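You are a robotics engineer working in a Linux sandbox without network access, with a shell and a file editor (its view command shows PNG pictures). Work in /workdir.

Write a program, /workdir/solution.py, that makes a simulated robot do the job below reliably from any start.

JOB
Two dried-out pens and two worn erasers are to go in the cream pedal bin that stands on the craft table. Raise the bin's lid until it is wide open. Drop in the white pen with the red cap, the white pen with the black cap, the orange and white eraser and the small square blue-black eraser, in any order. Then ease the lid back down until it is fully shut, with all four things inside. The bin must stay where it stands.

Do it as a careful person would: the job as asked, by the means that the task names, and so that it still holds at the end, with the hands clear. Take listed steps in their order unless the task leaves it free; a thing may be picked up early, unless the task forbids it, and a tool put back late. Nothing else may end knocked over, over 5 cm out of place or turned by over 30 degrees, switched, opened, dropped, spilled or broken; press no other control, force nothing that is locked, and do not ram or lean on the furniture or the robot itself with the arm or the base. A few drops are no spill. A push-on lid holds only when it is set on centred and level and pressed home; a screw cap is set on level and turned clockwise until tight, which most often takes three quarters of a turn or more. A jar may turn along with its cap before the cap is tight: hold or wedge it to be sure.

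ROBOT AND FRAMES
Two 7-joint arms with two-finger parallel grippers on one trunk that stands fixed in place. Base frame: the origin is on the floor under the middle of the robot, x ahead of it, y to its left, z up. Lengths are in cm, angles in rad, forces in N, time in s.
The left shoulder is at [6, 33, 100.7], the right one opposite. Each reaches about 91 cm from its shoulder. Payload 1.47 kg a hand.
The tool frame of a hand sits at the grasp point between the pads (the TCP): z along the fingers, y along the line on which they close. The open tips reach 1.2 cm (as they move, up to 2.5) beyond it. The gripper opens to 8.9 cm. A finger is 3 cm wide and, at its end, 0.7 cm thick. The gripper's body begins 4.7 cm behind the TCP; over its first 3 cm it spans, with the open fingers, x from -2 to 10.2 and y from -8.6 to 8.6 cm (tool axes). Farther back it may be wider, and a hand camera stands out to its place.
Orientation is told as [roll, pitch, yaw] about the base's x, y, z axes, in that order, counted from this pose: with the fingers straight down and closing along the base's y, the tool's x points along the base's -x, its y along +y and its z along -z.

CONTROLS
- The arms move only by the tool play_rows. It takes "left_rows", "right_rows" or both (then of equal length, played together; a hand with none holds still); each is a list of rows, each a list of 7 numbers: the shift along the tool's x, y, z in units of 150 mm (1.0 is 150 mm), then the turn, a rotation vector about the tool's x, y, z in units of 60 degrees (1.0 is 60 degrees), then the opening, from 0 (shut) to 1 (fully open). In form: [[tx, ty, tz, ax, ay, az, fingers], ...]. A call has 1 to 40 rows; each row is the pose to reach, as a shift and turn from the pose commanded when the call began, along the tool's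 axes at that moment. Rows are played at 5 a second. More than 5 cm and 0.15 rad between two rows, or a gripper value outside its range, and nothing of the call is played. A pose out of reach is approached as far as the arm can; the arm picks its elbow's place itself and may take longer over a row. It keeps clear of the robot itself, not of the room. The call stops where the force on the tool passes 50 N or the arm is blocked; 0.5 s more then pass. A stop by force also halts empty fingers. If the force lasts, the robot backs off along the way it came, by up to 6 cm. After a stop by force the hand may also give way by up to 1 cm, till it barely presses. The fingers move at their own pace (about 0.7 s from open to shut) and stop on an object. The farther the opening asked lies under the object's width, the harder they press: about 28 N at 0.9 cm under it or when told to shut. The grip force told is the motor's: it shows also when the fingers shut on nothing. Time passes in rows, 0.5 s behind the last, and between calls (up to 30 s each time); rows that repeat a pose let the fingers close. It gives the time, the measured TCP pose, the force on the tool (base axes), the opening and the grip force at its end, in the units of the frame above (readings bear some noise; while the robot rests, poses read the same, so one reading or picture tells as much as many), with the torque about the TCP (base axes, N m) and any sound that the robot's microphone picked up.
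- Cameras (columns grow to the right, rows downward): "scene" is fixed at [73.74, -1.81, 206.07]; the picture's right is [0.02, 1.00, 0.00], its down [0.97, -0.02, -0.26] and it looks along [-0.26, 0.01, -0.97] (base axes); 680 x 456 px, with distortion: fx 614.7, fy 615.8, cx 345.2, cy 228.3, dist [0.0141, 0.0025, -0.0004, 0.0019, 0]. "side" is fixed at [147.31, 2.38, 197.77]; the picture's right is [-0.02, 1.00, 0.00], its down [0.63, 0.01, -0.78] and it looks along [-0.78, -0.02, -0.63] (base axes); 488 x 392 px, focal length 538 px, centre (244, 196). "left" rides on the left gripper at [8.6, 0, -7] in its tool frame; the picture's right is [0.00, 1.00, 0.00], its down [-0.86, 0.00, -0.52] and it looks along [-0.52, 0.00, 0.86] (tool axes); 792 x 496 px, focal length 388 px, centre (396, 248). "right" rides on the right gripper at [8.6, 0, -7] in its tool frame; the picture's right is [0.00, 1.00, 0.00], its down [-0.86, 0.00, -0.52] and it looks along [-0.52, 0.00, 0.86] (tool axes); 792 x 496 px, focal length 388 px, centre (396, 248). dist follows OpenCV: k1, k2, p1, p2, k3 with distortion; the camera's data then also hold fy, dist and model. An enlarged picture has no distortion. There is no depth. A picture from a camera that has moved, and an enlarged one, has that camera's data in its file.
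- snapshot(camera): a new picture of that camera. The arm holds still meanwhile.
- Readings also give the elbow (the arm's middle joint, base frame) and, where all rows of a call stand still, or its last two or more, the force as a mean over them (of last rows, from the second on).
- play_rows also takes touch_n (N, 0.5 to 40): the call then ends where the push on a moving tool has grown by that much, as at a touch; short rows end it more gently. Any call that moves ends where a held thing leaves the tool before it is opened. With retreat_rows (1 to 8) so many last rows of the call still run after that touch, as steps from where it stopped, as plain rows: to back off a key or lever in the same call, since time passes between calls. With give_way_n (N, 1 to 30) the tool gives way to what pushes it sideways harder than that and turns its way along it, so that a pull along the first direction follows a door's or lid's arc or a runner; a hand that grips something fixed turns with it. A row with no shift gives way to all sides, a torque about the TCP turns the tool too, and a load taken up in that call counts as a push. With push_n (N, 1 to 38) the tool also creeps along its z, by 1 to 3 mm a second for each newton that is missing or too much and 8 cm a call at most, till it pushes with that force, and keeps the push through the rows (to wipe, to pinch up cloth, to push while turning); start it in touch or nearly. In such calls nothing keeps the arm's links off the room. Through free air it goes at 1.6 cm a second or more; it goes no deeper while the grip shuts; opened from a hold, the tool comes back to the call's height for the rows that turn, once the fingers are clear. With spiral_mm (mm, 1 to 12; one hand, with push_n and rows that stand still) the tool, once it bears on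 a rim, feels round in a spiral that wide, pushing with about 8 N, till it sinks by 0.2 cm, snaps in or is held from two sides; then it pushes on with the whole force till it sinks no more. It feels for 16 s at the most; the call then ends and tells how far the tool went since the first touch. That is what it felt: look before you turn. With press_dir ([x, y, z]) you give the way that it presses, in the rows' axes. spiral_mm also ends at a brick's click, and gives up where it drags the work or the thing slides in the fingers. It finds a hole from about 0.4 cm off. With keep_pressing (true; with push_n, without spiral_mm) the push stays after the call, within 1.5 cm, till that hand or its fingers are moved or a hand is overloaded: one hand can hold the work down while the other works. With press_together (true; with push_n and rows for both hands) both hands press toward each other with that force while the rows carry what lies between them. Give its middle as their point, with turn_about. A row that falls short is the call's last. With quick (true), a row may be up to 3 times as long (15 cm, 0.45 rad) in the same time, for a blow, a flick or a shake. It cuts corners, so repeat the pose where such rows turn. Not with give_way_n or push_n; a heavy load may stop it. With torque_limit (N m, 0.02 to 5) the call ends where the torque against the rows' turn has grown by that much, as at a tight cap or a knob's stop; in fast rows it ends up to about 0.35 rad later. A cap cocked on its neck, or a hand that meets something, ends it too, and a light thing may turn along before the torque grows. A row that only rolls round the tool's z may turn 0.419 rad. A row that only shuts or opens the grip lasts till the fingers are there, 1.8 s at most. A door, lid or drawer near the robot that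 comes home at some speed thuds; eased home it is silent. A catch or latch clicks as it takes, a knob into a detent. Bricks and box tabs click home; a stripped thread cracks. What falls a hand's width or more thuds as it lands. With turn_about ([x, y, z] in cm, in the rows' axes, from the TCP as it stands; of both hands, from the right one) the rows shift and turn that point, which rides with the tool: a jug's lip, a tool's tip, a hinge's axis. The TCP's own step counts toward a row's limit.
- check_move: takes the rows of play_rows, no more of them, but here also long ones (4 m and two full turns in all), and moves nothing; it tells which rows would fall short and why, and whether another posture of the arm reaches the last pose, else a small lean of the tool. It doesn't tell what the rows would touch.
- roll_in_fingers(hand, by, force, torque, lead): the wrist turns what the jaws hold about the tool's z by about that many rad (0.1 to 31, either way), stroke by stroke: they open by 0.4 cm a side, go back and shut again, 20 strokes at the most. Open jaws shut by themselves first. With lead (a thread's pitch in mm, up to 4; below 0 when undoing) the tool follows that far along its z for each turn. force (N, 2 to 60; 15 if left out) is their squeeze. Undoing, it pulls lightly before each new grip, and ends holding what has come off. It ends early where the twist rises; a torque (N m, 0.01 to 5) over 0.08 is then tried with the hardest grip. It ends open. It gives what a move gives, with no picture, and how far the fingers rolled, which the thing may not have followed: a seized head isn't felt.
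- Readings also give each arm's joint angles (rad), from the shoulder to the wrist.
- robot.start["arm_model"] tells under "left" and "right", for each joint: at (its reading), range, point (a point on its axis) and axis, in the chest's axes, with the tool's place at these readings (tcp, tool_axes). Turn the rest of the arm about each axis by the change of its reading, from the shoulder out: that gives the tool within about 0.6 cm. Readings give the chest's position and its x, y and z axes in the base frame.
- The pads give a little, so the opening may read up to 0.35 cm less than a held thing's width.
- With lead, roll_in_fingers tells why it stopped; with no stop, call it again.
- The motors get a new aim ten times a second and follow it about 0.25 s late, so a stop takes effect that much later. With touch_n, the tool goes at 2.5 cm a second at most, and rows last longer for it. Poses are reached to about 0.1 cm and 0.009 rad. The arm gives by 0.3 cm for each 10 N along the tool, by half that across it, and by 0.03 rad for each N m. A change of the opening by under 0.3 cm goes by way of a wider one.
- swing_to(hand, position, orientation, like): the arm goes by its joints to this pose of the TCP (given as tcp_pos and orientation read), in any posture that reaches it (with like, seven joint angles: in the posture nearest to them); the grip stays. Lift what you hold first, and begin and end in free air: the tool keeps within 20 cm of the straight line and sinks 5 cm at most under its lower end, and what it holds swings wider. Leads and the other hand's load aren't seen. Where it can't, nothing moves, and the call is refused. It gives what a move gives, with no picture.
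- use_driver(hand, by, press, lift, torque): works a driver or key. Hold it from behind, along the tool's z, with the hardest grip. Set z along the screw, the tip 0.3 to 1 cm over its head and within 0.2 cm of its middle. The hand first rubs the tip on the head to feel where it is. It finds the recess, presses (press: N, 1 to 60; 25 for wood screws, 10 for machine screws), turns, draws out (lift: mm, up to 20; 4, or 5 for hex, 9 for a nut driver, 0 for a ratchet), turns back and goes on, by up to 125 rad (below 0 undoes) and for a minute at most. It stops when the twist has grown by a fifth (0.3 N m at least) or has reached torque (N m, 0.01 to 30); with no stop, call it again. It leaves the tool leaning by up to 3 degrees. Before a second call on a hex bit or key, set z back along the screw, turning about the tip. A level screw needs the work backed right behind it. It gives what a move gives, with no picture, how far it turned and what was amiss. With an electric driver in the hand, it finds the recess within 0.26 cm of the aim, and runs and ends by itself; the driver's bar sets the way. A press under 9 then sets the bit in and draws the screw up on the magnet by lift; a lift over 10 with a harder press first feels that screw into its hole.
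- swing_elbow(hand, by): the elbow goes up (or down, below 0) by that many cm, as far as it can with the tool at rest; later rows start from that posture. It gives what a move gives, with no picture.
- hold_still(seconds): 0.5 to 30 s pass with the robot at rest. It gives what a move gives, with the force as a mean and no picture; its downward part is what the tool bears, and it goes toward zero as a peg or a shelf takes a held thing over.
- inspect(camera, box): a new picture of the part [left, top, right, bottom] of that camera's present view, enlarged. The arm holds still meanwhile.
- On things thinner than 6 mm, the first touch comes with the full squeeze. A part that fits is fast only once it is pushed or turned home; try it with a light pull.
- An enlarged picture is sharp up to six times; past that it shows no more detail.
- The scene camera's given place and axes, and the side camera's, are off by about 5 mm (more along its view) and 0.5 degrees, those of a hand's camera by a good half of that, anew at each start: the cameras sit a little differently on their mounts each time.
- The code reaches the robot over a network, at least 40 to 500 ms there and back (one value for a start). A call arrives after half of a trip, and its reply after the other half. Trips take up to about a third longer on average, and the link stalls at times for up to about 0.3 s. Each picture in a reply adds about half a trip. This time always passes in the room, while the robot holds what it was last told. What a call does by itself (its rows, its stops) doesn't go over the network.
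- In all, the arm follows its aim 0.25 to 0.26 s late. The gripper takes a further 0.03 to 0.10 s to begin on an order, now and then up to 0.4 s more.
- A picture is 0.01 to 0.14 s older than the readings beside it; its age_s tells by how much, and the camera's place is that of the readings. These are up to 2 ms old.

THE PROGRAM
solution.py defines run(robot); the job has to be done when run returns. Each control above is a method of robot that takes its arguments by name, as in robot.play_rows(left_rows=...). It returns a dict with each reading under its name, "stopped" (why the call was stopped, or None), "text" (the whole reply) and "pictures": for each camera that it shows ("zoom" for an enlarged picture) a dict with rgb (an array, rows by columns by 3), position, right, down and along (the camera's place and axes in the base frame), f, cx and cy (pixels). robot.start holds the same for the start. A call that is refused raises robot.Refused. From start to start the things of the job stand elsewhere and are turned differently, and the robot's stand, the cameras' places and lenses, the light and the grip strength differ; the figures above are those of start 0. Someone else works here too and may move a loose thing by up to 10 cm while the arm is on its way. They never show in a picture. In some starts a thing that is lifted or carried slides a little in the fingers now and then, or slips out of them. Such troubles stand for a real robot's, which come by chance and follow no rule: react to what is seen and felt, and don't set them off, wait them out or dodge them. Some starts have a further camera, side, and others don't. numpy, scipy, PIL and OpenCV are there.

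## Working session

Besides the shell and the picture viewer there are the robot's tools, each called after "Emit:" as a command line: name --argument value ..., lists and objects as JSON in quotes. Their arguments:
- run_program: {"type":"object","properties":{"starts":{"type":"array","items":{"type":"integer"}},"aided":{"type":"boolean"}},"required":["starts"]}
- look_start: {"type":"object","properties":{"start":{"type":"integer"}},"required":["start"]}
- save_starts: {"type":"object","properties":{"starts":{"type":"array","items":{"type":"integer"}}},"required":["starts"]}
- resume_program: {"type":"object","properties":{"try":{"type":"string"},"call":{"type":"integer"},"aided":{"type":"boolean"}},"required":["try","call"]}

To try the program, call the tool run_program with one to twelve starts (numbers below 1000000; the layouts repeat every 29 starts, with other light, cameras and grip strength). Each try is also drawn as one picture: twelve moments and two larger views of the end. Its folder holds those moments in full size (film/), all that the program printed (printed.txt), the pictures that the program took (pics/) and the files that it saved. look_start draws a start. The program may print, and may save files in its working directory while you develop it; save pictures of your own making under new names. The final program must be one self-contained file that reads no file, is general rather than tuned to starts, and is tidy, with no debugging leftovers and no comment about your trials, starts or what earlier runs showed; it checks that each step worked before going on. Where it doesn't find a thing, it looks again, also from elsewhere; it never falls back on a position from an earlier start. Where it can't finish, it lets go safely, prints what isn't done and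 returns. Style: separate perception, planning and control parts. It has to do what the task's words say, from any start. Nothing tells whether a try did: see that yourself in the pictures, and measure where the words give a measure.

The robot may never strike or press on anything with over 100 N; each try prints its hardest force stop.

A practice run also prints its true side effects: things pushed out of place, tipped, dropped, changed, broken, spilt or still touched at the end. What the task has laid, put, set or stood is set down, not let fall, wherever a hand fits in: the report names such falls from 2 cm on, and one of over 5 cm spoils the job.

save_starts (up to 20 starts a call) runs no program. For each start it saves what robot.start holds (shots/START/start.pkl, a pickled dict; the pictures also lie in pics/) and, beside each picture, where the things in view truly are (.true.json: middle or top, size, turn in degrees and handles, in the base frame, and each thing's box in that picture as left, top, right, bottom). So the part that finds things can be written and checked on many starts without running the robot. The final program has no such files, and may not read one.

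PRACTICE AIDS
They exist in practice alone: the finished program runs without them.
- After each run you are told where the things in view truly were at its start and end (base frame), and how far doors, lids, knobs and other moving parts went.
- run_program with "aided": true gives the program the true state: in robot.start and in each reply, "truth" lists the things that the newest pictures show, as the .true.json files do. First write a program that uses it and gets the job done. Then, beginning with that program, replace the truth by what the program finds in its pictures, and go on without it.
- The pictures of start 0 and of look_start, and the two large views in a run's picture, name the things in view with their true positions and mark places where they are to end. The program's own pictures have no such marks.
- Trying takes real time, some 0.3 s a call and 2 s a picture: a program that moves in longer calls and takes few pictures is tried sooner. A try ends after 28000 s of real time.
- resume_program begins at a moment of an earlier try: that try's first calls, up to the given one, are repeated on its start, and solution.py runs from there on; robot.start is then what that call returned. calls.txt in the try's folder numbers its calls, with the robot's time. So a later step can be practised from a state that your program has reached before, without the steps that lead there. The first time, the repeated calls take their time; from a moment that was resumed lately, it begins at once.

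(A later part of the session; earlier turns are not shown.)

Emit:
run_program --starts '[174,175,176,177,178,179,180,181,182,183,184,185]'

```text
start 174: the program ran to its end; ended at 428 s after 165 calls; force stops 0; side effects: none; picture: runs/059_start174/film.png
truly, at the start (base frame, cm): pedal bin lid middle [58.8, -0.7, 112.3], turned to -0.0 degrees (shut 0.0, open 94.0); eraser middle [51.3, 19.9, 76.6], turned -24.0 degrees; pedal bin middle [58.7, -0.7, 93.2], turned 103.0 degrees; navy eraser block middle [56.0, -28.4, 76.6], turned 63.0 degrees; black fine liner middle [47.1, -24.7, 76.6], turned 0.0 degrees; red fine liner middle [46.0, 26.4, 76.6], turned 0.0 degrees
truly, at the end (base frame, cm): pedal bin lid middle [58.8, -0.7, 112.3], turned to -0.0 degrees (shut 0.0, open 94.0); eraser middle [65.6, -5.6, 79.0], turned 84.0 degrees; pedal bin middle [58.7, -0.7, 93.2], turned 103.0 degrees; navy eraser block middle [66.9, 4.4, 79.8], turned 13.0 degrees; black fine liner middle [51.5, -0.5, 79.0], turned 9.0 degrees; red fine liner middle [61.3, -1.7, 79.0], turned 20.0 degrees
truly, parts that move: pedal bin lid turns from 0 (shut) to 94 (open) degrees: -0 at the start, -0 to 94 on the way, -0 at the end; pedal turns from 0 (shut) to 6 (open) degrees: -0 at the start, -0 to -0 on the way, -0 at the end; heat tool switch slides from 0 (shut) to 8 (open) mm: 0 at the start, 0 to 0 on the way, 0 at the end; stamp cleaner pump slides from 0 (shut) to 6 (open) mm: -0 at the start, -0 to -0 on the way, -0 at the end
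Done: all four things are in the bin and its lid is shut.

start 175: the program ran to its end; ended at 508 s after 202 calls; force stops 0; side effects: none; picture: runs/059_start175/film.png
truly, at the start (base frame, cm): pedal bin lid middle [58.9, -10.8, 112.3], turned to -0.0 degrees (shut 0.0, open 94.0); eraser middle [45.5, 26.2, 76.6], turned 66.0 degrees; pedal bin middle [58.8, -10.8, 93.2], turned 87.0 degrees; navy eraser block middle [36.6, -27.6, 76.6], turned 168.0 degrees; black fine liner middle [42.1, -39.7, 76.6], turned 0.0 degrees; red fine liner middle [41.0, 11.4, 76.6], turned 0.0 degrees
truly, at the end (base frame, cm): pedal bin lid middle [58.9, -10.8, 112.3], turned to -0.0 degrees (shut 0.0, open 94.0); eraser middle [62.3, -18.2, 79.5], turned -79.0 degrees; pedal bin middle [58.8, -10.8, 93.2], turned 87.0 degrees; navy eraser block middle [59.4, -10.3, 79.0], turned 74.0 degrees
truly, parts that move: pedal bin lid turns from 0 (shut) to 94 (open) degrees: -0 at the start, -0 to 94 on the way, -0 at the end; pedal turns from 0 (shut) to 6 (open) degrees: -0 at the start, -0 to -0 on the way, -0 at the end; heat tool switch slides from 0 (shut) to 8 (open) mm: 0 at the start, 0 to 0 on the way, 0 at the end; stamping platform lid turns from 0 (shut) to 115 (open) degrees: -0.2 at the start, -0.2 to -0.2 on the way, -0.2 at the end; embossing machine crank turns from 0 (shut) to 360 (open) degrees: 0 at the start, 0 to 0 on the way, 0 at the end
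The orange and white eraser has slipped out of the fingers.
Done: all four things are in the bin and its lid is shut.

start 176: the program ran to its end; ended at 548 s after 204 calls; force stops 0; side effects: none; picture: runs/059_start176/film.png
truly, at the start (base frame, cm): pedal bin lid middle [57.8, 1.2, 112.3], turned to -0.0 degrees (shut 0.0, open 94.0); eraser middle [59.1, 32.6, 76.6], turned 172.0 degrees; pedal bin middle [57.7, 1.2, 93.2], turned 88.0 degrees; navy eraser block middle [54.7, -32.6, 76.6], turned 27.0 degrees; black fine liner middle [47.1, -24.7, 76.6], turned 0.0 degrees; red fine liner middle [46.0, 26.4, 76.6], turned 0.0 degrees
truly, at the end (base frame, cm): pedal bin lid middle [57.8, 1.2, 112.3], turned to -0.0 degrees (shut 0.0, open 94.0); eraser middle [60.6, 0.9, 79.0], turned 83.0 degrees; pedal bin middle [57.7, 1.2, 93.2], turned 88.0 degrees; navy eraser block middle [55.4, 9.4, 79.0], turned 168.0 degrees; black fine liner middle [56.5, 0.1, 79.0], turned 34.0 degrees
truly, parts that move: pedal bin lid turns from 0 (shut) to 94 (open) degrees: -0 at the start, -0 to 94 on the way, -0 at the end; pedal turns from 0 (shut) to 6 (open) degrees: -0 at the start, -0 to -0 on the way, -0 at the end; heat tool switch slides from 0 (shut) to 8 (open) mm: 0 at the start, 0 to 0 on the way, 0 at the end; stamp cleaner pump slides from 0 (shut) to 6 (open) mm: -0 at the start, -0 to -0 on the way, -0 at the end; stamping platform lid turns from 0 (shut) to 115 (open) degrees: -0.2 at the start, -0.2 to -0.2 on the way, -0.2 at the end
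The blue-black eraser has slipped out of the fingers.
The blue-black eraser has slipped out of the fingers.
Done: all four things are in the bin and its lid is shut.

start 177: the program ran to its end; ended at 366 s after 148 calls; force stops 0; side effects: none; picture: runs/059_start177/film.png
truly, at the start (base frame, cm): pedal bin lid middle [53.7, 4.9, 112.3], turned to -0.0 degrees (shut 0.0, open 94.0); eraser middle [44.4, 42.0, 76.6], turned 177.0 degrees; pedal bin middle [53.8, 4.9, 93.2], turned -85.0 degrees; navy eraser block middle [45.9, -31.1, 76.6], turned 143.0 degrees; black fine liner middle [37.1, -19.7, 76.6], turned 0.0 degrees; red fine liner middle [36.0, 31.4, 76.6], turned 0.0 degrees
truly, at the end (base frame, cm): pedal bin lid middle [53.7, 4.9, 112.3], turned to -0.0 degrees (shut 0.0, open 94.0); eraser middle [52.7, 7.5, 79.6], turned 149.0 degrees; pedal bin middle [53.8, 4.9, 93.2], turned -85.0 degrees; navy eraser block middle [54.0, 6.9, 81.0], turned 94.0 degrees
truly, parts that move: pedal bin lid turns from 0 (shut) to 94 (open) degrees: -0 at the start, -0 to 94 on the way, -0 at the end; pedal turns from 0 (shut) to 6 (open) degrees: -0 at the start, -0 to -0 on the way, -0 at the end; heat tool switch slides from 0 (shut) to 8 (open) mm: 0 at the start, 0 to 0 on the way, 0 at the end; stamp cleaner pump slides from 0 (shut) to 6 (open) mm: -0 at the start, -0 to -0 on the way, -0 at the end; stamping platform lid turns from 0 (shut) to 115 (open) degrees: -0.2 at the start, -0.2 to -0.2 on the way, -0.2 at the end
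The orange and white eraser has slipped out of the fingers.
The blue-black eraser has slipped out of the fingers.
Done: all four things are in the bin and its lid is shut.

start 178: the program ran to its end; ended at 400 s after 133 calls; force stops 0; side effects: none; picture: runs/059_start178/film.png
truly, at the start (base frame, cm): pedal bin lid middle [51.1, -0.5, 112.3], turned to -0.0 degrees (shut 0.0, open 94.0); eraser middle [41.4, 34.3, 76.6], turned 127.0 degrees; pedal bin middle [51.1, -0.4, 93.2], turned 0.0 degrees; navy eraser block middle [42.6, -19.9, 76.6], turned -39.0 degrees; black fine liner middle [32.1, -24.7, 76.6], turned 0.0 degrees; red fine liner middle [31.0, 26.4, 76.6], turned 0.0 degrees
truly, at the end (base frame, cm): pedal bin lid middle [51.1, -0.5, 112.3], turned to -0.0 degrees (shut 0.0, open 94.0); eraser middle [53.3, -0.6, 79.0], turned -71.0 degrees; pedal bin middle [51.1, -0.4, 93.2], turned 0.0 degrees; navy eraser block middle [47.6, 0.3, 79.6], turned 85.0 degrees; black fine liner middle [55.9, -5.6, 79.0], turned -45.0 degrees; red fine liner middle [45.7, -0.3, 79.0], turned 38.0 degrees
truly, parts that move: pedal bin lid turns from 0 (shut) to 94 (open) degrees: -0 at the start, -0 to 94 on the way, -0 at the end; pedal turns from 0 (shut) to 6 (open) degrees: -0 at the start, -0 to -0 on the way, -0 at the end; stamping platform lid turns from 0 (shut) to 115 (open) degrees: -0.2 at the start, -0.2 to -0.2 on the way, -0.2 at the end; heat tool switch slides from 0 (shut) to 8 (open) mm: 0 at the start, 0 to 0 on the way, 0 at the end; stamp cleaner pump slides from 0 (shut) to 6 (open) mm: -0 at the start, -0 to -0 on the way, -0 at the end
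Done: all four things are in the bin and its lid is shut.

start 179: the program ran to its end; ended at 450 s after 229 calls; force stops 0; side effects: none; picture: runs/059_start179/film.png
truly, at the start (base frame, cm): pedal bin lid middle [53.2, -11.2, 112.3], turned to -0.0 degrees (shut 0.0, open 94.0); eraser middle [44.9, 31.3, 76.6], turned -4.0 degrees; pedal bin middle [53.3, -11.2, 93.2], turned -83.0 degrees; navy eraser block middle [56.4, -34.4, 76.6], turned 66.0 degrees; black fine liner middle [37.1, -24.7, 76.6], turned 0.0 degrees; red fine liner middle [36.0, 26.4, 76.6], turned 0.0 degrees
truly, at the end (base frame, cm): pedal bin lid middle [53.2, -11.2, 112.3], turned to -0.0 degrees (shut 0.0, open 94.0); eraser middle [44.9, 31.3, 76.6], turned -4.0 degrees; pedal bin middle [53.3, -11.2, 93.2], turned -83.0 degrees; navy eraser block middle [56.4, -34.4, 76.6], turned 66.0 degrees; black fine liner middle [37.1, -24.7, 76.6], turned 0.0 degrees; red fine liner middle [36.0, 26.4, 76.6], turned 0.0 degrees
truly, parts that move: pedal bin lid turns from 0 (shut) to 94 (open) degrees: -0 at the start, -0 to -0 on the way, -0 at the end; stamp cleaner pump slides from 0 (shut) to 6 (open) mm: -0 at the start, -0 to -0 on the way, -0 at the end; seal press lever turns from 24 (shut) to 0 (open) degrees: 24 at the start, 24 to 24 on the way, 24 at the end
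Stopped with empty hands: the lid's tab was not found.
Not done: the pen with the red cap is not in the bin.
Not done: the pen with the black cap is not in the bin.
Not done: the orange and white eraser is not in the bin.
Not done: the blue-black eraser is not in the bin.
Not done: the lid has not been shut on the things.

start 180: the program ran to its end; ended at 403 s after 132 calls; force stops 0; side effects: none; picture: runs/059_start180/film.png
truly, at the start (base frame, cm): pedal bin lid middle [50.8, -4.8, 112.3], turned to -0.0 degrees (shut 0.0, open 94.0); eraser middle [32.0, -0.7, 76.6], turned 151.0 degrees; pedal bin middle [50.8, -4.7, 93.2], turned 9.0 degrees; navy eraser block middle [42.8, -28.7, 76.6], turned -174.0 degrees; black fine liner middle [37.1, -29.7, 76.6], turned 0.0 degrees; red fine liner middle [36.0, 21.4, 76.6], turned 0.0 degrees
truly, at the end (base frame, cm): pedal bin lid middle [50.8, -4.8, 112.3], turned to -0.0 degrees (shut 0.0, open 94.0); eraser middle [49.2, -1.3, 79.0], turned 64.0 degrees; pedal bin middle [50.8, -4.7, 93.2], turned 9.0 degrees; navy eraser block middle [54.8, -9.3, 79.4], turned -160.0 degrees; black fine liner middle [52.5, -12.1, 79.0], turned 107.0 degrees; red fine liner middle [53.2, -6.2, 79.0], turned 92.0 degrees
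truly, parts that move: pedal bin lid turns from 0 (shut) to 94 (open) degrees: -0 at the start, -0 to 94 on the way, -0 at the end; pedal turns from 0 (shut) to 6 (open) degrees: -0 at the start, -0 to -0 on the way, -0 at the end; stamp cleaner pump slides from 0 (shut) to 6 (open) mm: -0 at the start, -0 to -0 on the way, -0 at the end; stamping platform lid turns from 0 (shut) to 115 (open) degrees: -0.2 at the start, -0.2 to -0.2 on the way, -0.2 at the end; heat tool switch slides from 0 (shut) to 8 (open) mm: 0 at the start, 0 to 0 on the way, 0 at the end
Done: all four things are in the bin and its lid is shut.

start 181: the program ran to its end; ended at 464 s after 165 calls; force stops 0; side effects: none; picture: runs/059_start181/film.png
truly, at the start (base frame, cm): pedal bin lid middle [56.5, -1.4, 112.3], turned to -0.0 degrees (shut 0.0, open 94.0); eraser middle [48.1, 24.5, 76.6], turned -116.0 degrees; pedal bin middle [56.4, -1.4, 93.2], turned 87.0 degrees; navy eraser block middle [53.9, -36.1, 76.6], turned 130.0 degrees; black fine liner middle [37.1, -24.7, 76.6], turned 0.0 degrees; red fine liner middle [36.0, 26.4, 76.6], turned 0.0 degrees
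truly, at the end (base frame, cm): pedal bin lid middle [56.5, -1.4, 112.3], turned to -0.0 degrees (shut 0.0, open 94.0); eraser middle [58.4, -8.4, 79.5], turned -80.0 degrees; pedal bin middle [56.4, -1.4, 93.2], turned 87.0 degrees; navy eraser block middle [63.3, -0.7, 79.8], turned 14.0 degrees
truly, parts that move: pedal bin lid turns from 0 (shut) to 94 (open) degrees: -0 at the start, -0 to 94 on the way, -0 at the end; pedal turns from 0 (shut) to 6 (open) degrees: -0 at the start, -0 to -0 on the way, -0 at the end; stamping platform lid turns from 0 (shut) to 115 (open) degrees: -0.2 at the start, -0.2 to -0.2 on the way, -0.2 at the end; heat tool switch slides from 0 (shut) to 8 (open) mm: 0 at the start, 0 to 0 on the way, 0 at the end; stamp cleaner pump slides from 0 (shut) to 6 (open) mm: -0 at the start, -0 to -0 on the way, -0 at the end; seal press lever turns from 24 (shut) to 0 (open) degrees: 24 at the start, 24 to 24 on the way, 24 at the end; tag punch lever turns from 24 (shut) to 0 (open) degrees: 24 at the start, 24 to 24 on the way, 24 at the end
Done: all four things are in the bin and its lid is shut.

start 182: the program ran to its end; ended at 467 s after 189 calls; force stops 0; side effects: none; picture: runs/059_start182/film.png
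truly, at the start (base frame, cm): pedal bin lid middle [56.9, -6.1, 112.3], turned to -0.0 degrees (shut 0.0, open 94.0); eraser middle [43.8, 36.0, 76.6], turned 78.0 degrees; pedal bin middle [56.8, -6.1, 93.2], turned 103.0 degrees; navy eraser block middle [60.3, -41.4, 76.6], turned 173.0 degrees; black fine liner middle [42.1, -29.7, 76.6], turned 0.0 degrees; red fine liner middle [41.0, 21.4, 76.6], turned 0.0 degrees
truly, at the end (base frame, cm): pedal bin lid middle [56.9, -6.1, 112.3], turned to -0.0 degrees (shut 0.0, open 94.0); eraser middle [58.7, -6.7, 79.7], turned -121.0 degrees; pedal bin middle [56.8, -6.1, 93.2], turned 103.0 degrees; navy eraser block middle [53.3, -3.9, 79.0], turned 41.0 degrees
truly, parts that move: pedal bin lid turns from 0 (shut) to 94 (open) degrees: -0 at the start, -0 to 94 on the way, -0 at the end; pedal turns from 0 (shut) to 6 (open) degrees: -0 at the start, -0 to -0 on the way, -0 at the end; stamping platform lid turns from 0 (shut) to 115 (open) degrees: -0.2 at the start, -0.2 to -0.2 on the way, -0.2 at the end; heat tool switch slides from 0 (shut) to 8 (open) mm: 0 at the start, 0 to 0 on the way, 0 at the end; stamp cleaner pump slides from 0 (shut) to 6 (open) mm: -0 at the start, -0 to -0 on the way, -0 at the end; seal press lever turns from 24 (shut) to 0 (open) degrees: 24 at the start, 24 to 24 on the way, 24 at the end; tag punch lever turns from 24 (shut) to 0 (open) degrees: 24 at the start, 24 to 24 on the way, 24 at the end
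The blue-black eraser has slipped out of the fingers.
Done: all four things are in the bin and its lid is shut.

start 183: the program ran to its end; ended at 413 s after 141 calls; force stops 0; side effects: none; picture: runs/059_start183/film.png
truly, at the start (base frame, cm): pedal bin lid middle [51.8, -11.7, 112.3], turned to -0.0 degrees (shut 0.0, open 94.0); eraser middle [37.4, 33.4, 76.6], turned 83.0 degrees; pedal bin middle [51.8, -11.6, 93.2], turned -1.0 degrees; navy eraser block middle [38.5, -32.4, 76.6], turned 81.0 degrees; black fine liner middle [32.1, -24.7, 76.6], turned 0.0 degrees; red fine liner middle [31.0, 26.4, 76.6], turned 0.0 degrees
truly, at the end (base frame, cm): pedal bin lid middle [51.8, -11.7, 112.3], turned to -0.0 degrees (shut 0.0, open 94.0); eraser middle [44.6, -8.9, 79.0], turned 161.0 degrees; pedal bin middle [51.8, -11.6, 93.2], turned -1.0 degrees; navy eraser block middle [56.4, -11.0, 79.0], turned 36.0 degrees; black fine liner middle [49.7, -12.6, 79.0], turned -9.0 degrees
truly, parts that move: pedal bin lid turns from 0 (shut) to 94 (open) degrees: -0 at the start, -0 to 94 on the way, -0 at the end; pedal turns from 0 (shut) to 6 (open) degrees: -0 at the start, -0 to -0 on the way, -0 at the end; heat tool switch slides from 0 (shut) to 8 (open) mm: 0 at the start, 0 to 0 on the way, 0 at the end; stamping platform lid turns from 0 (shut) to 115 (open) degrees: -0.2 at the start, -0.2 to -0.2 on the way, -0.2 at the end
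Done: all four things are in the bin and its lid is shut.

start 184: the program ran to its end; ended at 481 s after 176 calls; force stops 0; side effects: none; picture: runs/059_start184/film.png
truly, at the start (base frame, cm): pedal bin lid middle [49.8, -10.3, 112.3], turned to -0.0 degrees (shut 0.0, open 94.0); eraser middle [43.4, 10.4, 76.6], turned -7.0 degrees; pedal bin middle [49.8, -10.4, 93.2], turned -165.0 degrees; navy eraser block middle [28.5, -36.4, 76.6], turned -156.0 degrees; black fine liner middle [32.1, -24.7, 76.6], turned 0.0 degrees; red fine liner middle [31.0, 26.4, 76.6], turned 0.0 degrees
truly, at the end (base frame, cm): pedal bin lid middle [49.8, -10.3, 112.3], turned to -0.0 degrees (shut 0.0, open 94.0); eraser middle [45.7, -4.8, 79.0], turned 5.0 degrees; pedal bin middle [49.8, -10.4, 93.2], turned -165.0 degrees; navy eraser block middle [49.3, -9.0, 79.0], turned -161.0 degrees; black fine liner middle [50.4, -13.8, 79.9], turned -50.0 degrees; red fine liner middle [47.9, -13.4, 79.0], turned 55.0 degrees
truly, parts that move: pedal bin lid turns from 0 (shut) to 94 (open) degrees: -0 at the start, -0 to 94 on the way, -0 at the end; pedal turns from 0 (shut) to 6 (open) degrees: -0 at the start, -0 to -0 on the way, -0 at the end; stamping platform lid turns from 0 (shut) to 115 (open) degrees: -0.2 at the start, -0.2 to -0.2 on the way, -0.2 at the end; heat tool switch slides from 0 (shut) to 8 (open) mm: 0 at the start, 0 to 0 on the way, 0 at the end
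The pen with the red cap has slipped out of the fingers.
Done: all four things are in the bin and its lid is shut.

start 185: the program ran to its end; ended at 408 s after 136 calls; force stops 0; side effects: none; picture: runs/059_start185/film.png
truly, at the start (base frame, cm): pedal bin lid middle [55.8, -14.5, 112.3], turned to -0.0 degrees (shut 0.0, open 94.0); eraser middle [46.2, 7.7, 76.6], turned 75.0 degrees; pedal bin middle [55.8, -14.4, 93.2], turned 9.0 degrees; navy eraser block middle [46.5, -45.1, 76.6], turned -165.0 degrees; black fine liner middle [37.1, -29.7, 76.6], turned 0.0 degrees; red fine liner middle [36.0, 21.4, 76.6], turned 0.0 degrees
truly, at the end (base frame, cm): pedal bin lid middle [55.8, -14.5, 112.3], turned to -0.0 degrees (shut 0.0, open 94.0); eraser middle [61.3, -14.9, 79.0], turned 148.0 degrees; pedal bin middle [55.8, -14.4, 93.2], turned 9.0 degrees; navy eraser block middle [56.5, -16.0, 79.0], turned 178.0 degrees; black fine liner middle [47.6, -11.1, 79.0], turned 163.0 degrees; red fine liner middle [54.5, -13.8, 79.0], turned -42.0 degrees
truly, parts that move: pedal bin lid turns from 0 (shut) to 94 (open) degrees: -0 at the start, -0 to 94 on the way, -0 at the end; pedal turns from 0 (shut) to 6 (open) degrees: -0 at the start, -0 to -0 on the way, -0 at the end; stamp cleaner pump slides from 0 (shut) to 6 (open) mm: -0 at the start, -0 to -0 on the way, -0 at the end; heat tool switch slides from 0 (shut) to 8 (open) mm: 0 at the start, 0 to 0 on the way, 0 at the end; stamping platform lid turns from 0 (shut) to 115 (open) degrees: -0.2 at the start, -0.2 to -0.2 on the way, -0.2 at the end; seal press lever turns from 24 (shut) to 0 (open) degrees: 24 at the start, 24 to 24 on the way, 24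 at the end
Done: all four things are in the bin and its lid is shut.
```

```bash
cd /workdir; ls runs/059_start179; cat runs/059_start179/printed.txt; head -60 runs/059_start179/calls.txt; ls runs/059_start179/pics | head -80
```

```text
calls.txt
film
film.png
pics
printed.txt
solution.py
Stopped with empty hands: the lid's tab was not found.
Not done: the pen with the red cap is not in the bin.
Not done: the pen with the black cap is not in the bin.
Not done: the orange and white eraser is not in the bin.
Not done: the blue-black eraser is not in the bin.
Not done: the lid has not been shut on the things.
1 3.9 s play_rows
2 4.9 s swing_elbow
3 7.0 s play_rows
4 8.2 s swing_elbow
5 10.3 s play_rows
6 11.5 s swing_elbow
7 13.8 s play_rows
8 14.9 s swing_elbow
9 17.7 s play_rows
10 19.0 s swing_elbow
11 20.6 s play_rows
12 21.5 s swing_to
13 21.6 s snapshot
14 25.1 s play_rows
15 26.2 s swing_elbow
16 28.3 s play_rows
17 29.4 s swing_elbow
18 31.2 s play_rows
19 32.3 s swing_elbow
20 34.0 s play_rows
21 35.1 s swing_elbow
22 36.8 s play_rows
23 37.9 s swing_elbow
24 40.1 s play_rows
25 41.3 s swing_elbow
26 45.9 s play_rows
27 46.9 s swing_elbow
28 47.0 s snapshot
29 52.7 s play_rows
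30 53.8 s swing_elbow
31 55.3 s play_rows
32 56.3 s swing_elbow
33 59.9 s play_rows
34 61.6 s swing_to
35 63.8 s play_rows
36 65.0 s swing_to
37 65.1 s snapshot
38 67.3 s play_rows
39 68.2 s swing_to
40 68.3 s snapshot
41 71.5 s play_rows
42 72.5 s swing_to
43 72.6 s snapshot
44 76.6 s play_rows
45 77.7 s swing_to
46 77.8 s snapshot
47 87.8 s play_rows
48 88.7 s swing_to
49 90.2 s play_rows
50 94.1 s play_rows
51 95.7 s swing_to
52 100.0 s play_rows
53 100.9 s swing_to
54 104.5 s play_rows
55 105.7 s play_rows
56 107.3 s play_rows
57 109.9 s play_rows
58 113.6 s play_rows
59 117.6 s play_rows
60 121.7 s play_rows
000_left.json
000_left.png
000_right.json
000_right.png
000_scene.json
000_scene.png
000_side.json
000_side.png
016_right.json
016_right.png
035_left.json
035_left.png
047_right.json
047_right.png
050_right.json
050_right.png
054_right.json
054_right.png
058_right.json
058_right.png
093_scene.json
093_scene.png
094_side.json
094_side.png
095_scene.json
095_scene.png
099_right.json
099_right.png
110_left.json
110_left.png
127_right.json
127_right.png
130_right.json
130_right.png
144_left.json
144_left.png
146_left.json
146_left.png
167_scene.json
167_scene.png
168_side.json
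168_side.png
169_scene.json
169_scene.png
175_right.json
175_right.png
184_left.json
184_left.png
190_right.json
190_right.png
192_right.json
192_right.png
194_right.json
194_right.png
198_right.json
198_right.png
220_scene.json
220_scene.png
221_side.json
221_side.png
222_scene.json
222_scene.png
229_right.json
229_right.png
243_left.json
243_left.png
246_left.json
246_left.png
261_right.json
261_right.png
265_right.json
265_right.png
268_right.json
268_right.png
```

```bash
cd /workdir; cat src/b2_bin.py
```

```text
# ---- The bin ---------------------------------------------------------------------------
# It is found by its edges: the lid's outline, the dark bands at its rim and foot, and the dark
# tab, pedal and hinge plate, which tell how it is turned.

ROUND = heading(np.linspace(0, 2 * np.pi, 48, endpoint=False))
# Radius and height over the hinge.
LID_PROFILE = np.array([(12.5, -0.3), (12.5, 0.7), (11.0, 2.2), (6.0, 3.7), (0.0, 4.2)])
# Radius, height, and whether the light side is above or below.
BAND_EDGES = ((12.35, TABLE_Z, -1), (12.3, TABLE_Z + 3.0, 1), (12.4, RIM_Z - 1.4, -1), (12.45, RIM_Z - 0.4, 1))
# Root, tip and half width, from the hinge.
TAB_PLATE = ((24.5, 0.0, 0.25), (27.05, 0.0, 0.25), 3.75)
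PEDAL_PLATE = ((25.0, 0.0, PEDAL_Z - RIM_Z), (30.2, 0.0, PEDAL_Z - RIM_Z), PEDAL_HALF_WIDTH)
HINGE_PLATE = ((0.0, 0.0, 1.2), (-0.2, 0.0, -3.3), 3.3)
YAWS = np.radians(np.arange(0.0, 360.0, 0.5))


def seen_edge_fit(view, slopes, points, along, outward=None):
    return edge_fit(view, slopes, points, along, outward) * read(view.open, view.project(points))


def round_edges_fit(view, slopes, places, shut):
    """For each place (N, 3) of the bin's axis: how well its round edges fit the picture."""
    edges = []
    for radius, height, light_side in BAND_EDGES if shut else BAND_EDGES[:3]:
        points = places[:, None] + radius * ROUND + height * UP
        edges.append((points, (unit(view.position - points) * ROUND).sum(-1) > 0.15, light_side * UP))
    for before, (radius, height), after in zip(LID_PROFILE, LID_PROFILE[1:], LID_PROFILE[2:]) if shut else ():
        points = places[:, None] + radius * ROUND + (RIM_Z + height) * UP
        facing = [((view.position - points) * (rise * ROUND - spread * UP)).sum(-1) > 0
                  for spread, rise in ((radius, height) - before, after - (radius, height))]
        edges.append((points, facing[0] != facing[1], None))
    if not shut:
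        mouth = places[:, None] + 12.4 * ROUND + (RIM_Z - 0.4) * UP
        edges.append((mouth, (unit(view.position - mouth) * ROUND).sum(-1) < 0.15, None))
    total = np.zeros(len(places))
    for points, shown, outward in edges:
        place, azimuth = np.nonzero(shown)
        if len(place):
            fit = seen_edge_fit(view, slopes, points[shown], np.cross(UP, ROUND)[azimuth], outward)
            total += np.bincount(place, fit, len(places))
    return total / len(ROUND)


def behind_bin(view, bin_, points):
    """Whether the bin's body hides the points."""
    start, way = (points - bin_.foot)[..., :2], (view.position - points)[..., :2]
    last = np.clip((RIM_Z + 1.0 - points[..., 2]) / np.maximum(view.position[2] - points[..., 2], 1e-3), 0, 1)
    share = np.clip(-(start * way).sum(-1) / (way ** 2).sum(-1), 0, last)
    return np.linalg.norm(start + share[..., None] * way, axis=-1) < BIN_RADIUS - 0.1


def hinged_frames(bin_, yaws, lids):
    """Origins (N, 1, 3) and axes as rows (N, 3, 3) of frames on the hinge, for these yaws and lid angles."""
    yaws, lids = (np.atleast_1d(angles) for angles in np.broadcast_arrays(yaws, lids))
    origins = np.array([bin_.x, bin_.y, RIM_Z]) - BIN_RADIUS * heading(yaws)
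    return origins[:, None], (turn(np.outer(yaws, UP)) @ turn(np.outer(lids, [0, -1, 0]))).transpose(0, 2, 1)


def plate_fit(view, slopes, bin_, plate, frames):
    """For each frame: how well the sides and the end of a dark plate fit the picture."""
    (root, tip, half_width), (origins, axes) = (np.array(part) for part in plate), frames
    reach, across = unit(tip - root), np.array([0.0, 1.0, 0.0])
    outline = [(root + share * (tip - root) + side * half_width * across, reach, side * across)
               for side, share in product((-1, 1), np.linspace(0.1, 0.8, 5))]
    outline += [(tip + share * half_width * across, across, reach) for share in np.linspace(-0.8, 0.8, 6)]
    points, along, outward = (np.array(part) @ axes for part in zip(*outline))
    points, face = points + origins, (np.cross(reach, across) @ axes)[:, None]
    shown = ~behind_bin(view, bin_, points) & (np.abs((unit(view.position - points) * face).sum(-1)) > 0.15)
    return (seen_edge_fit(view, slopes, points, along, outward) * shown).mean(1)


def lid_fit(view, slopes, bin_, frames):
    """For each frame of the lid: how well its edge and its tab fit the picture."""
    origins, axes = frames
    fits = [seen_edge_fit(view, slopes, origins + (BIN_RADIUS * ROUND + [BIN_RADIUS, 0, height]) @ axes,
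                          np.cross(UP, ROUND) @ axes) for height in LID_PROFILE[:2, 1]]
    return np.maximum(*fits).mean(1) + plate_fit(view, slopes, bin_, TAB_PLATE, frames)


def yaw_fit(view, bin_):
    """For each of YAWS: how well the parts that tell the bin's turn fit the picture."""
    slopes, level = view.slopes(1.2), hinged_frames(bin_, YAWS, 0.0)
    if bin_.lid:
        return lid_fit(view, slopes, bin_, hinged_frames(bin_, YAWS, bin_.lid))
    return sum(plate_fit(view, slopes, bin_, plate, level) for plate in (TAB_PLATE, PEDAL_PLATE, HINGE_PLATE))


def spot_bin(views, lid):
    """Where the bin roughly stands, by a search of the whole table; None if nothing like it shows."""
    places = grid(np.arange(30.0, 95.0), np.arange(-55.0, 56.0), 0.0).reshape(-1, 3)
    middle = np.array([55.0, 0.0, RIM_Z - 15.0])
    fit = sum(round_edges_fit(view, view.slopes(0.45 * view.scale(middle)), places, not lid) for view in views)
    best = places[fit.argmax()]
    rival = fit[np.linalg.norm(places - best, axis=1) > 5.0].max()
    return Bin(best[0], best[1], 0.0, lid) if fit.max() > 1.3 * rival else None


def bin_as_seen(view, bin_):
    """The bin at the place where this picture has it, and how well that fits."""
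    place = np.array([bin_.x, bin_.y, 0.0])
    for step, count in ((0.25, 8), (0.06, 5)):
        steps = step * np.arange(-count, count + 1)
        places = place + grid(steps, steps, 0.0).reshape(-1, 3)
        slopes = view.slopes(max(0.8, 0.7 * step * view.scale(bin_.hinge)))
        fit = round_edges_fit(view, slopes, places, not bin_.lid)
        place = places[fit.argmax()]
    return replace(bin_, x=place[0], y=place[1]), fit.max()


def measure_bin(views, bin_):
    """The bin by all these pictures, the near ones counting most; and by how much its turn beats any other."""
    places, weights, fit = [], [], np.zeros(len(YAWS))
    for view in views:
        seen, quality = bin_as_seen(view, bin_)
        places.append((seen.x, seen.y))
        weights.append(1e-6 + ramp(quality, 0.1, 0.3) / np.linalg.norm(view.position - bin_.foot - 30 * UP) ** 2)
        fit += yaw_fit(view, seen)
    best = YAWS[fit.argmax()]
    offsets = wrapped(YAWS - best)
    peak = np.maximum(0, fit - 0.8 * fit.max()) * (np.abs(offsets) < 0.15) + 1e-12
    lead = fit.max() - fit[np.abs(offsets) > 0.4].max()
    return Bin(*np.average(places, 0, weights), best + np.average(offsets, weights=peak), bin_.lid), lead


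def lid_angle(view, bin_):
    """How far the lid is raised, by a picture from above: the bin's mouth is dark unless the lid is on it."""
    def light(points):
        pixels = view.project(points)
        return np.median(read(view.colour, pixels)[read(past_lid, pixels) > 0.5])

    raised = replace(bin_, lid=LID_OPEN)
    past_lid = view.open_past(bin_bodies(raised)[2:])
    mouth = bin_.foot + (RIM_Z - TABLE_Z) * UP + np.linspace(2.0, 10.0, 5)[:, None, None] * ROUND
    if light(mouth) > light(bin_.foot + 25.0 * ROUND) - 0.7:
        return 0.0
    seen, angles = bin_as_seen(view, raised)[0], np.radians(np.arange(50.0, 106.0))
    return angles[lid_fit(view, view.slopes(1.2), seen, hinged_frames(seen, seen.yaw, angles)).argmax()]


def bin_has_moved(before, after, bin_):
    """Whether the bin's edges have left their places between two pictures of a fixed camera."""
    seen = bin_as_seen(before, bin_)[0]
    old, new = (round_edges_fit(view, view.slopes(0.8), np.array([[seen.x, seen.y, 0.0]]), not bin_.lid)[0]
                for view in (before, after))
    return new < 0.85 * old


def bin_has_gained(before, after, bin_):
    """Whether something has come to lie on the open bin's floor between two pictures from above."""
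    beside = sum(after.open_past([bin_.foot + 11.0 * ROUND + height * UP]) for height in (BIN_FLOOR, RIM_Z - TABLE_Z))
    shown = (before.open * after.open_past(bin_bodies(bin_)[2:]) > 0.99) & (beside == 0)
    change = cv2.GaussianBlur((after.colour - before.colour).mean(-1), (0, 0), 1.5)[shown]
    return shown.any() and (np.abs(change - np.median(change)) > 0.4).sum() > 3.0 * after.scale(bin_.foot) ** 2


def bin_bodies(bin_):
    """The bin's wall, pedal, lid and tab as convex bodies, each given by its corners."""
    wall = bin_.foot + np.vstack([(BIN_RADIUS + 0.3) * ROUND + height * UP for height in (0, RIM_Z - TABLE_Z)])
    pedal = np.array(list(product((BIN_RADIUS - 1, PEDAL_END + 0.4), (-PEDAL_HALF_WIDTH - 0.2, PEDAL_HALF_WIDTH + 0.2),
                                  PEDAL_Z - TABLE_Z + np.array([-1.3, 0.2]))))
    lid = np.vstack([(radius + 0.4) * ROUND + height * UP for radius, height in LID_PROFILE])
    tab = np.array(list(product((BIN_RADIUS - 1, TAB_END + 0.3), (-TAB_HALF_WIDTH, TAB_HALF_WIDTH), (-0.3, 0.7))))
    on_lid = [bin_.hinge + (part + [BIN_RADIUS, 0, 0]) @ bin_.lid_axes().T for part in (lid, tab)]
    return [wall, bin_.foot + pedal @ bin_.axes.T, *on_lid]
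```

```bash
cd /workdir; cat src/g_job.py
```

```text
def other_hand(hand):
    return HANDS[1 - HANDS.index(hand)]


class Pilot:
    """Takes one arm at a time from place to place by clear ways, while the other is parked."""

    def __init__(self, driver, bin_):
        self.driver, self.bin = driver, bin_
        self.front = table_front(driver.first_views, bin_)
        self.loads = dict.fromkeys(HANDS)
        self.rng = np.random.default_rng(0)

    def space(self, hand):
        driver = self.driver
        return Space(driver.arms[hand], self.bin, driver.hull(other_hand(hand)),
                     hand_spheres(driver.opening(hand), self.loads[hand]))

    def plans(self, planner, *arguments):
        """The planner's best plans for either arm."""
        plans = []
        for hand in HANDS:
            other = self.driver.arms[other_hand(hand)]
            space = replace(self.space(hand), other_arm=other.hull(parking_posture(other, self.bin), FULL_OPENING))
            plans += planner(space, self.driver.joints(hand), *arguments, self.rng)[:3]
        return sorted(plans, key=lambda plan: plan.cost)[:4]

    def has_lost_load(self, hand):
        return self.loads[hand] is not None and self.driver.opening(hand) < EMPTY_GRIP

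    def _route(self, hand, goal, planned):
        """The planned route where the arm can join it, else a new one; or None."""
        space, start = self.space(hand), self.driver.joints(hand)
        for corners in (planned[1:], planned) if planned else ():
            if way_test(space, start, goal, slack=0.2)(start, *corners):
                return [start, *corners]
        if self.loads[hand] is None:
            return plan_route(space, start, goal, self.rng)
        return plan_loaded_route(space, self.front, start, goal, self.rng)[0]

    def travel(self, hand, goal, planned=None):
        """Takes the arm to this posture. False where there is no way, or the move was stopped."""
        driver = self.driver
        for attempt in range(4):
            space = self.space(hand)
            if space.arm.agility(driver.joints(hand))[0] < 0.03:
                driver.line(hand, *bent_pose(space, driver.joints(hand)), touch=6)
            route = self._route(hand, goal, None if attempt else planned)
            if route is None:
                return False
            path = list(dense(route))
            while path:
                count = stretch_by_rows(space, driver.joints(hand), path)
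                if not count:
                    break
                arrived = driver.glide(hand, path[:count])
                if arrived:
                    driver.set_elbow(hand, path[count - 1])
                if driver.readings["stopped"] or self.has_lost_load(hand):
                    return False
                if not arrived:
                    break
                path = path[count:]
            if not path and space.arm.apart(driver.joints(hand), goal) < 4.5:
                return True
        return False

    def park(self, *hands):
        for hand in hands:
            arm = self.driver.arms[hand]
            goal = parking_posture(arm, self.bin)
            parked = arm.apart(self.driver.joints(hand), goal) < 4.5 or self.travel(hand, goal)
            if not (parked or self.travel(hand, arm.turned_out([0.6])[0]) or self.travel(hand, goal)):
                raise Trouble(f"the {hand} arm finds no way aside")

    def reach(self, plan, opening=None):
        """Takes the plan's arm to its posture. The fingers close before the way, and open after it."""
        driver, hand = self.driver, plan.hand
        self.park(other_hand(hand))
        if opening is not None and opening < driver.opening(hand):
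            driver.grip(hand, opening)
        if not self.travel(hand, plan.posture):
            return False
        return opening is None or opening == driver.asked_opening[hand] or driver.grip(hand, opening)

    def look_at(self, target, distance, around):
        """A hand's view of the target, or None."""
        plan = next(filter(self.reach, self.plans(plan_look, target, distance, around)), None)
        return plan and self.driver.look(plan.hand)

    def look_from_afar(self):
        self.park(*HANDS)
        return [self.driver.look(camera) for camera in self.driver.fixed_cameras]

    def look_from_above(self):
        self.park(*HANDS)
        return self.driver.look("scene")


def find_bin(driver):
    """The shut bin, and the views that show it. Where the first ones don't, the arms make way for more."""
    views = driver.first_views
    for angle in (0.4, 0.8, None):
        bin_ = spot_bin(views, 0.0)
        if bin_:
            return measure_bin(views, bin_)[0], views
        if angle is None:
            raise Trouble("the bin was not found")
        for hand in HANDS:
            driver.glide(hand, joint_line(driver.joints(hand), driver.arms[hand].turned_out([angle])[0]))
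        views = [driver.look(camera) for camera in (*driver.fixed_cameras, *HANDS)]


class LidWork:
    """Measures how the bin stands, and raises and shuts its lid by the tab."""

    def __init__(self, pilot):
        self.pilot, self.driver = pilot, pilot.driver
        self.as_left = None   # the view from above after the lid was last moved

    def measure(self, views):
        """Adds close looks to these views till they leave no doubt where the tab is."""
        pilot, views, looked_toward, lead = self.pilot, list(views), [], 0.0
        for side in (-0.8, 0.8, 0.0, -1.6, 1.6, np.pi):
            bin_ = pilot.bin
            target = bin_.hinge + (bin_.axes @ [6.0, 0.0, 8.0] if bin_.lid else bin_.axes @ [21.0, 0.0, 5.0])
            view = pilot.look_at(target, 38.0 if bin_.lid else 28.0, bin_.yaw + side)
            if view:
                views.append(view)
                looked_toward.append(bin_.yaw)
                pilot.bin, lead = measure_bin(views, bin_)
            if lead > 0.8 and (np.abs(wrapped(np.array(looked_toward) - pilot.bin.yaw)) < 0.3).sum() >= 2:
                return
        if lead < 0.2:
            raise Trouble("the lid's tab was not found")

    def measure_anew(self):
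        pilot = self.pilot
        views = pilot.look_from_afar()
        pilot.bin = measure_bin(views, spot_bin(views, pilot.bin.lid) or pilot.bin)[0]
        self.measure(views)

    def set_to(self, goal):
        """Raises or shuts the lid, till a picture from above shows that it is there."""
        pilot = self.pilot
        for attempt in range(4):
            if attempt or (self.as_left and bin_has_moved(self.as_left, pilot.look_from_above(), pilot.bin)):
                self.measure_anew()
            thuds = self.driver.thuds
            self._guide(goal)
            if self.driver.thuds > thuds:
                print("Not done gently: a thud was heard while the lid was moved.")
            self.as_left = pilot.look_from_above()
            angle = lid_angle(self.as_left, pilot.bin)
            pilot.bin = replace(pilot.bin, lid=LID_OPEN if angle else 0.0)
            if abs(angle - goal) < 0.25:
                return
        raise Trouble("the lid could not be " + ("raised" if goal else "shut"))

    def _guide(self, goal):
        """Sets the fingers round the tab and leads it along its arc; back again where it meets something."""
        pilot, driver, raising = self.pilot, self.driver, goal > 0
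        angle = begin = LID_OPEN - goal
        plan = next((plan for plan in pilot.plans(plan_lid, raising)
                     if pilot.reach(plan, plan.opening(begin) + FORK_SPARE)
                     and lid_way_is_clear(pilot.space(plan.hand), driver.joints(plan.hand), plan, raising)), None)
        if plan is None:
            return
        if driver.line(plan.hand, *plan.pose(pilot.bin, begin), touch=4):
            driver.grip(plan.hand, plan.opening(begin))
            angle = self._follow_arc(plan, begin, goal)
            if abs(angle - goal) > 0.05:
                angle = self._follow_arc(plan, angle, begin)
            driver.grip(plan.hand, plan.opening(angle) + FORK_SPARE)
        driver.line(plan.hand, *plan.pose(pilot.bin, angle, FORK_BACK_OFF), touch=8)
        pilot.bin = replace(pilot.bin, lid=LID_OPEN if angle > np.pi / 2 - 0.05 else 0.0)

    def _follow_arc(self, plan, begin, end):
        """Gives the angle that the fingers have come to. They ease the lid home with the tab pinched."""
        driver, bin_ = self.driver, self.pilot.bin
        shares, loose_end = np.linspace(0, 1, MOST_ROWS + 1)[1:], max(end, min(begin, CREEP_FROM))
        loose = begin + (loose_end - begin) * (1 - np.cos(np.pi * shares)) / 2
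        stretches = [(angles, [plan.opening(angle) for angle in angles]) for angles in np.split(loose, 8)]
        if loose_end > end:
            pinch = plan.opening(0.0, FORK_PINCH)
            stretches += [([loose_end] * 2, pinch), (loose_end + (CREEP_TO - loose_end) * shares, pinch)]
        for angles, openings in stretches:
            if not driver.play(plan.hand, [plan.pose(bin_, angle) for angle in angles], openings, touch=12):
                angles, reached = np.linspace(begin, end, 95), driver.pose(plan.hand)[0]
                return min(angles, key=lambda angle: np.linalg.norm(plan.pose(bin_, angle)[0] - reached))
        return end


class Collector:
    """Finds the things on the table and drops them into the open bin."""

    def __init__(self, pilot):
        self.pilot, self.driver = pilot, pilot.driver
        self.sightings = Sightings()
        self.untouched = pilot.look_from_afar()
        self.lost, self.odds = set(), None      # names of things that were searched for, and where they may be
        for view in self.driver.first_views:
            self.sightings.take_in(TableMap(view, replace(pilot.bin, lid=0.0), pilot.front))

    def _map(self, view, near=None):
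        if self.lost:
            return ClutterMap(view, self.pilot.bin, self.pilot.front, near, self.lost, self.odds)
        return TableMap(view, self.pilot.bin, self.pilot.front, near)

    def put_in(self, kind):
        """Tries till the thing is heard or seen to be in the bin. False where it can't be found or taken.

        A thing that fell over the bin and is nowhere on the table lies in a hidden part of the bin."""
        pilot, sightings, tried, fell_over_bin = self.pilot, self.sightings, [], False
        before = pilot.look_from_above()
        for _ in range(8):
            thing = self._locate(kind) or (None if fell_over_bin else sightings.likely(kind))
            if thing is None:
                break
            fell_over_bin &= thing.score < PLAIN
            plans = pilot.plans(plan_pick, thing, tried, pilot.front)
            plan = next((plan for plan in plans if pilot.reach(plan, plan.grasp.opening)), None)
            if plan is None:
                continue
            tried.append(plan.grasp.pose(thing)[1])
            thing = self._grip(plan, thing)
            if thing is None:
                continue
            heard = self._carry(plan, thing)
            fell_over_bin = np.linalg.norm(sightings.last_places[kind.name] - pilot.bin.foot) < BIN_RADIUS + 2.0
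            if heard or (fell_over_bin and not self._spot_from_afar(kind)
                         and bin_has_gained(before, pilot.look_from_above(), pilot.bin)):
                sightings.note_gone(kind)
                return True
        if fell_over_bin:
            print(f"The {kind.name} fell over the bin and shows nowhere on the table; it is taken to be inside.")
        return fell_over_bin

    def _spot_from_afar(self, kind):
        """A sure sighting of the thing after a look with the fixed cameras, or None."""
        views = self.pilot.look_from_afar()
        self.lost.add(kind.name)
        self.odds = change_odds(self.untouched, views, self.pilot.bin)
        for view in views:
            self.sightings.take_in(self._map(view))
        return self.sightings.sure(kind)

    def _locate(self, kind):
        """A sure sighting of the thing. Where there is none, it looks from afar and then with the hands."""
        pilot, sightings = self.pilot, self.sightings
        if not sightings.sure(kind):
            self._spot_from_afar(kind)
        last_place = sightings.last_places.get(kind.name, pilot.bin.foot)
        glimpses = [thing.middle for thing in sightings.of(kind)[:3]]
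        for place in (last_place, *glimpses, *survey_places(pilot.bin, last_place)):
            outward = place - pilot.bin.foot
            if not sightings.sure(kind) and np.linalg.norm(outward) > BIN_RADIUS:
                view = pilot.look_at(place, 36.0, np.arctan2(outward[1], outward[0]))
                if view:
                    sightings.take_in(self._map(view, place))
        return sightings.sure(kind)

    def _grip(self, plan, planned):
        """Goes down from the entry, looks twice on the way and grips. Gives the thing as gripped, or None."""
        pilot, driver, hand, grasp, thing = self.pilot, self.driver, plan.hand, plan.grasp, planned
        for here, onward in ((grasp.entry_back, LOOK_BACK), (LOOK_BACK, FEEL_BACK)):
            table = self._map(driver.look(hand), thing.middle)
            partly_hidden = thing is not planned and table.shows(thing) < 0.9
            seen = self.sightings.confirm(planned, table) or (partly_hidden and thing)
            if not (seen and grasp_still_fits(pilot.space(hand), driver.joints(hand), grasp, planned, seen, here)):
                break
            thing = seen
            if not driver.line(hand, *grasp.pose(thing, onward), touch=6):
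                break
        else:
            if self._feel_down(hand, grasp, thing):
                driver.grip(hand, 0.0, rows=3)
                if grasp.holds(driver.opening(hand)):
                    return thing
                driver.grip(hand, grasp.opening)
            self.sightings.forget(thing.kind)
        driver.line(hand, *grasp.pose(thing, grasp.entry_back))
        return None

    def _feel_down(self, hand, grasp, thing):
        """Lowers the fingers round the thing: to the table, or to whatever a lost thing has come to lie on."""
        driver = self.driver
        driver.line(hand, *grasp.pose(thing), touch=6)
        short = np.linalg.norm(driver.pose(hand)[0] - grasp.pose(thing)[0])
        if short < 0.5:
            return True
        room = tip_reach(grasp.thinnest) - tip_reach(grasp.opening) + TIP_HEIGHT    # shutting tips swing forward
        return thing.kind.name in self.lost and short < 4.0 and driver.line(hand, *grasp.pose(thing, short + room))

    def _carry(self, plan, thing):
        """Lifts the thing and drops it in the bin's mouth. True where it was heard to land there."""
        pilot, driver, hand, grasp = self.pilot, self.driver, plan.hand, plan.grasp
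        pilot.loads[hand] = grasp.load(thing)
        shift, (position, axes) = way_from_bin(pilot.bin, grasp.gripped(thing)), driver.aim[hand]
        if shift.any() and driver.line(hand, position + shift, axes, touch=6):
            thing = replace(thing, x=thing.x + shift[0], y=thing.y + shift[1])
        driver.line(hand, *grasp.pose(thing, grasp.entry_back))
        if pilot.has_lost_load(hand):
            self._note_fall(hand, thing)
            driver.line(hand, *grasp.pose(thing, grasp.entry_back))
            return False
        lifted = driver.joints(hand)
        for drop in plan.drops * 2:
            if pilot.travel(hand, drop.posture, drop.route):
                thuds = driver.thuds
                inside = driver.line(hand, drop.position, drop.axes, touch=6)
                if inside or pilot.has_lost_load(hand):
                    self._note_fall(hand, thing)
                    driver.grip(hand, grasp.opening, rows=5)
                driver.line(hand, drop.entry, drop.axes)
                if pilot.loads[hand] is None:
                    return inside and driver.thuds > thuds
            if pilot.has_lost_load(hand):
                self._note_fall(hand, thing)
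                return False
        self._put_back(plan, thing, lifted)
        return False

    def _note_fall(self, hand, thing):
        if self.pilot.has_lost_load(hand):
            print(f"The {thing.kind.name} has slipped out of the fingers.")
        self.pilot.loads[hand] = None
        self.sightings.note_fall(thing.kind, self.driver.pose(hand)[0])

    def _put_back(self, plan, thing, lifted):
        """Sets the thing down where it lay, or else straight under the hand."""
        pilot, driver, hand = self.pilot, self.driver, plan.hand
        returned = pilot.travel(hand, lifted)
        above, axes = driver.aim[hand]
        position = plan.grasp.pose(thing)[0] if returned else np.array([*above[:2], TABLE_Z])
        if not pilot.has_lost_load(hand):
            driver.line(hand, position, axes, touch=4)
            driver.grip(hand, plan.grasp.opening)
        self._note_fall(hand, thing)
        driver.line(hand, above, axes)


def run(robot):
    driver, left_out, shut = Driver(robot), list(KINDS), False
    try:
        bin_, views = find_bin(driver)
        pilot = Pilot(driver, bin_)
        lid = LidWork(pilot)
        lid.measure(views)
        lid.set_to(LID_OPEN)
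        collector = Collector(pilot)
        for kind in KINDS * 2:
            if kind in left_out and collector.put_in(kind):
                left_out.remove(kind)
        lid.set_to(0.0)
        shut = True
    except Trouble as trouble:
        print(f"Stopped with empty hands: {trouble}.")
    for kind in left_out:
        print(f"Not done: the {kind.name} is not in the bin.")
    if not shut:
        print("Not done: the lid has not been shut on the things.")
    elif not left_out:
        print("Done: all four things are in the bin and its lid is shut.")
```

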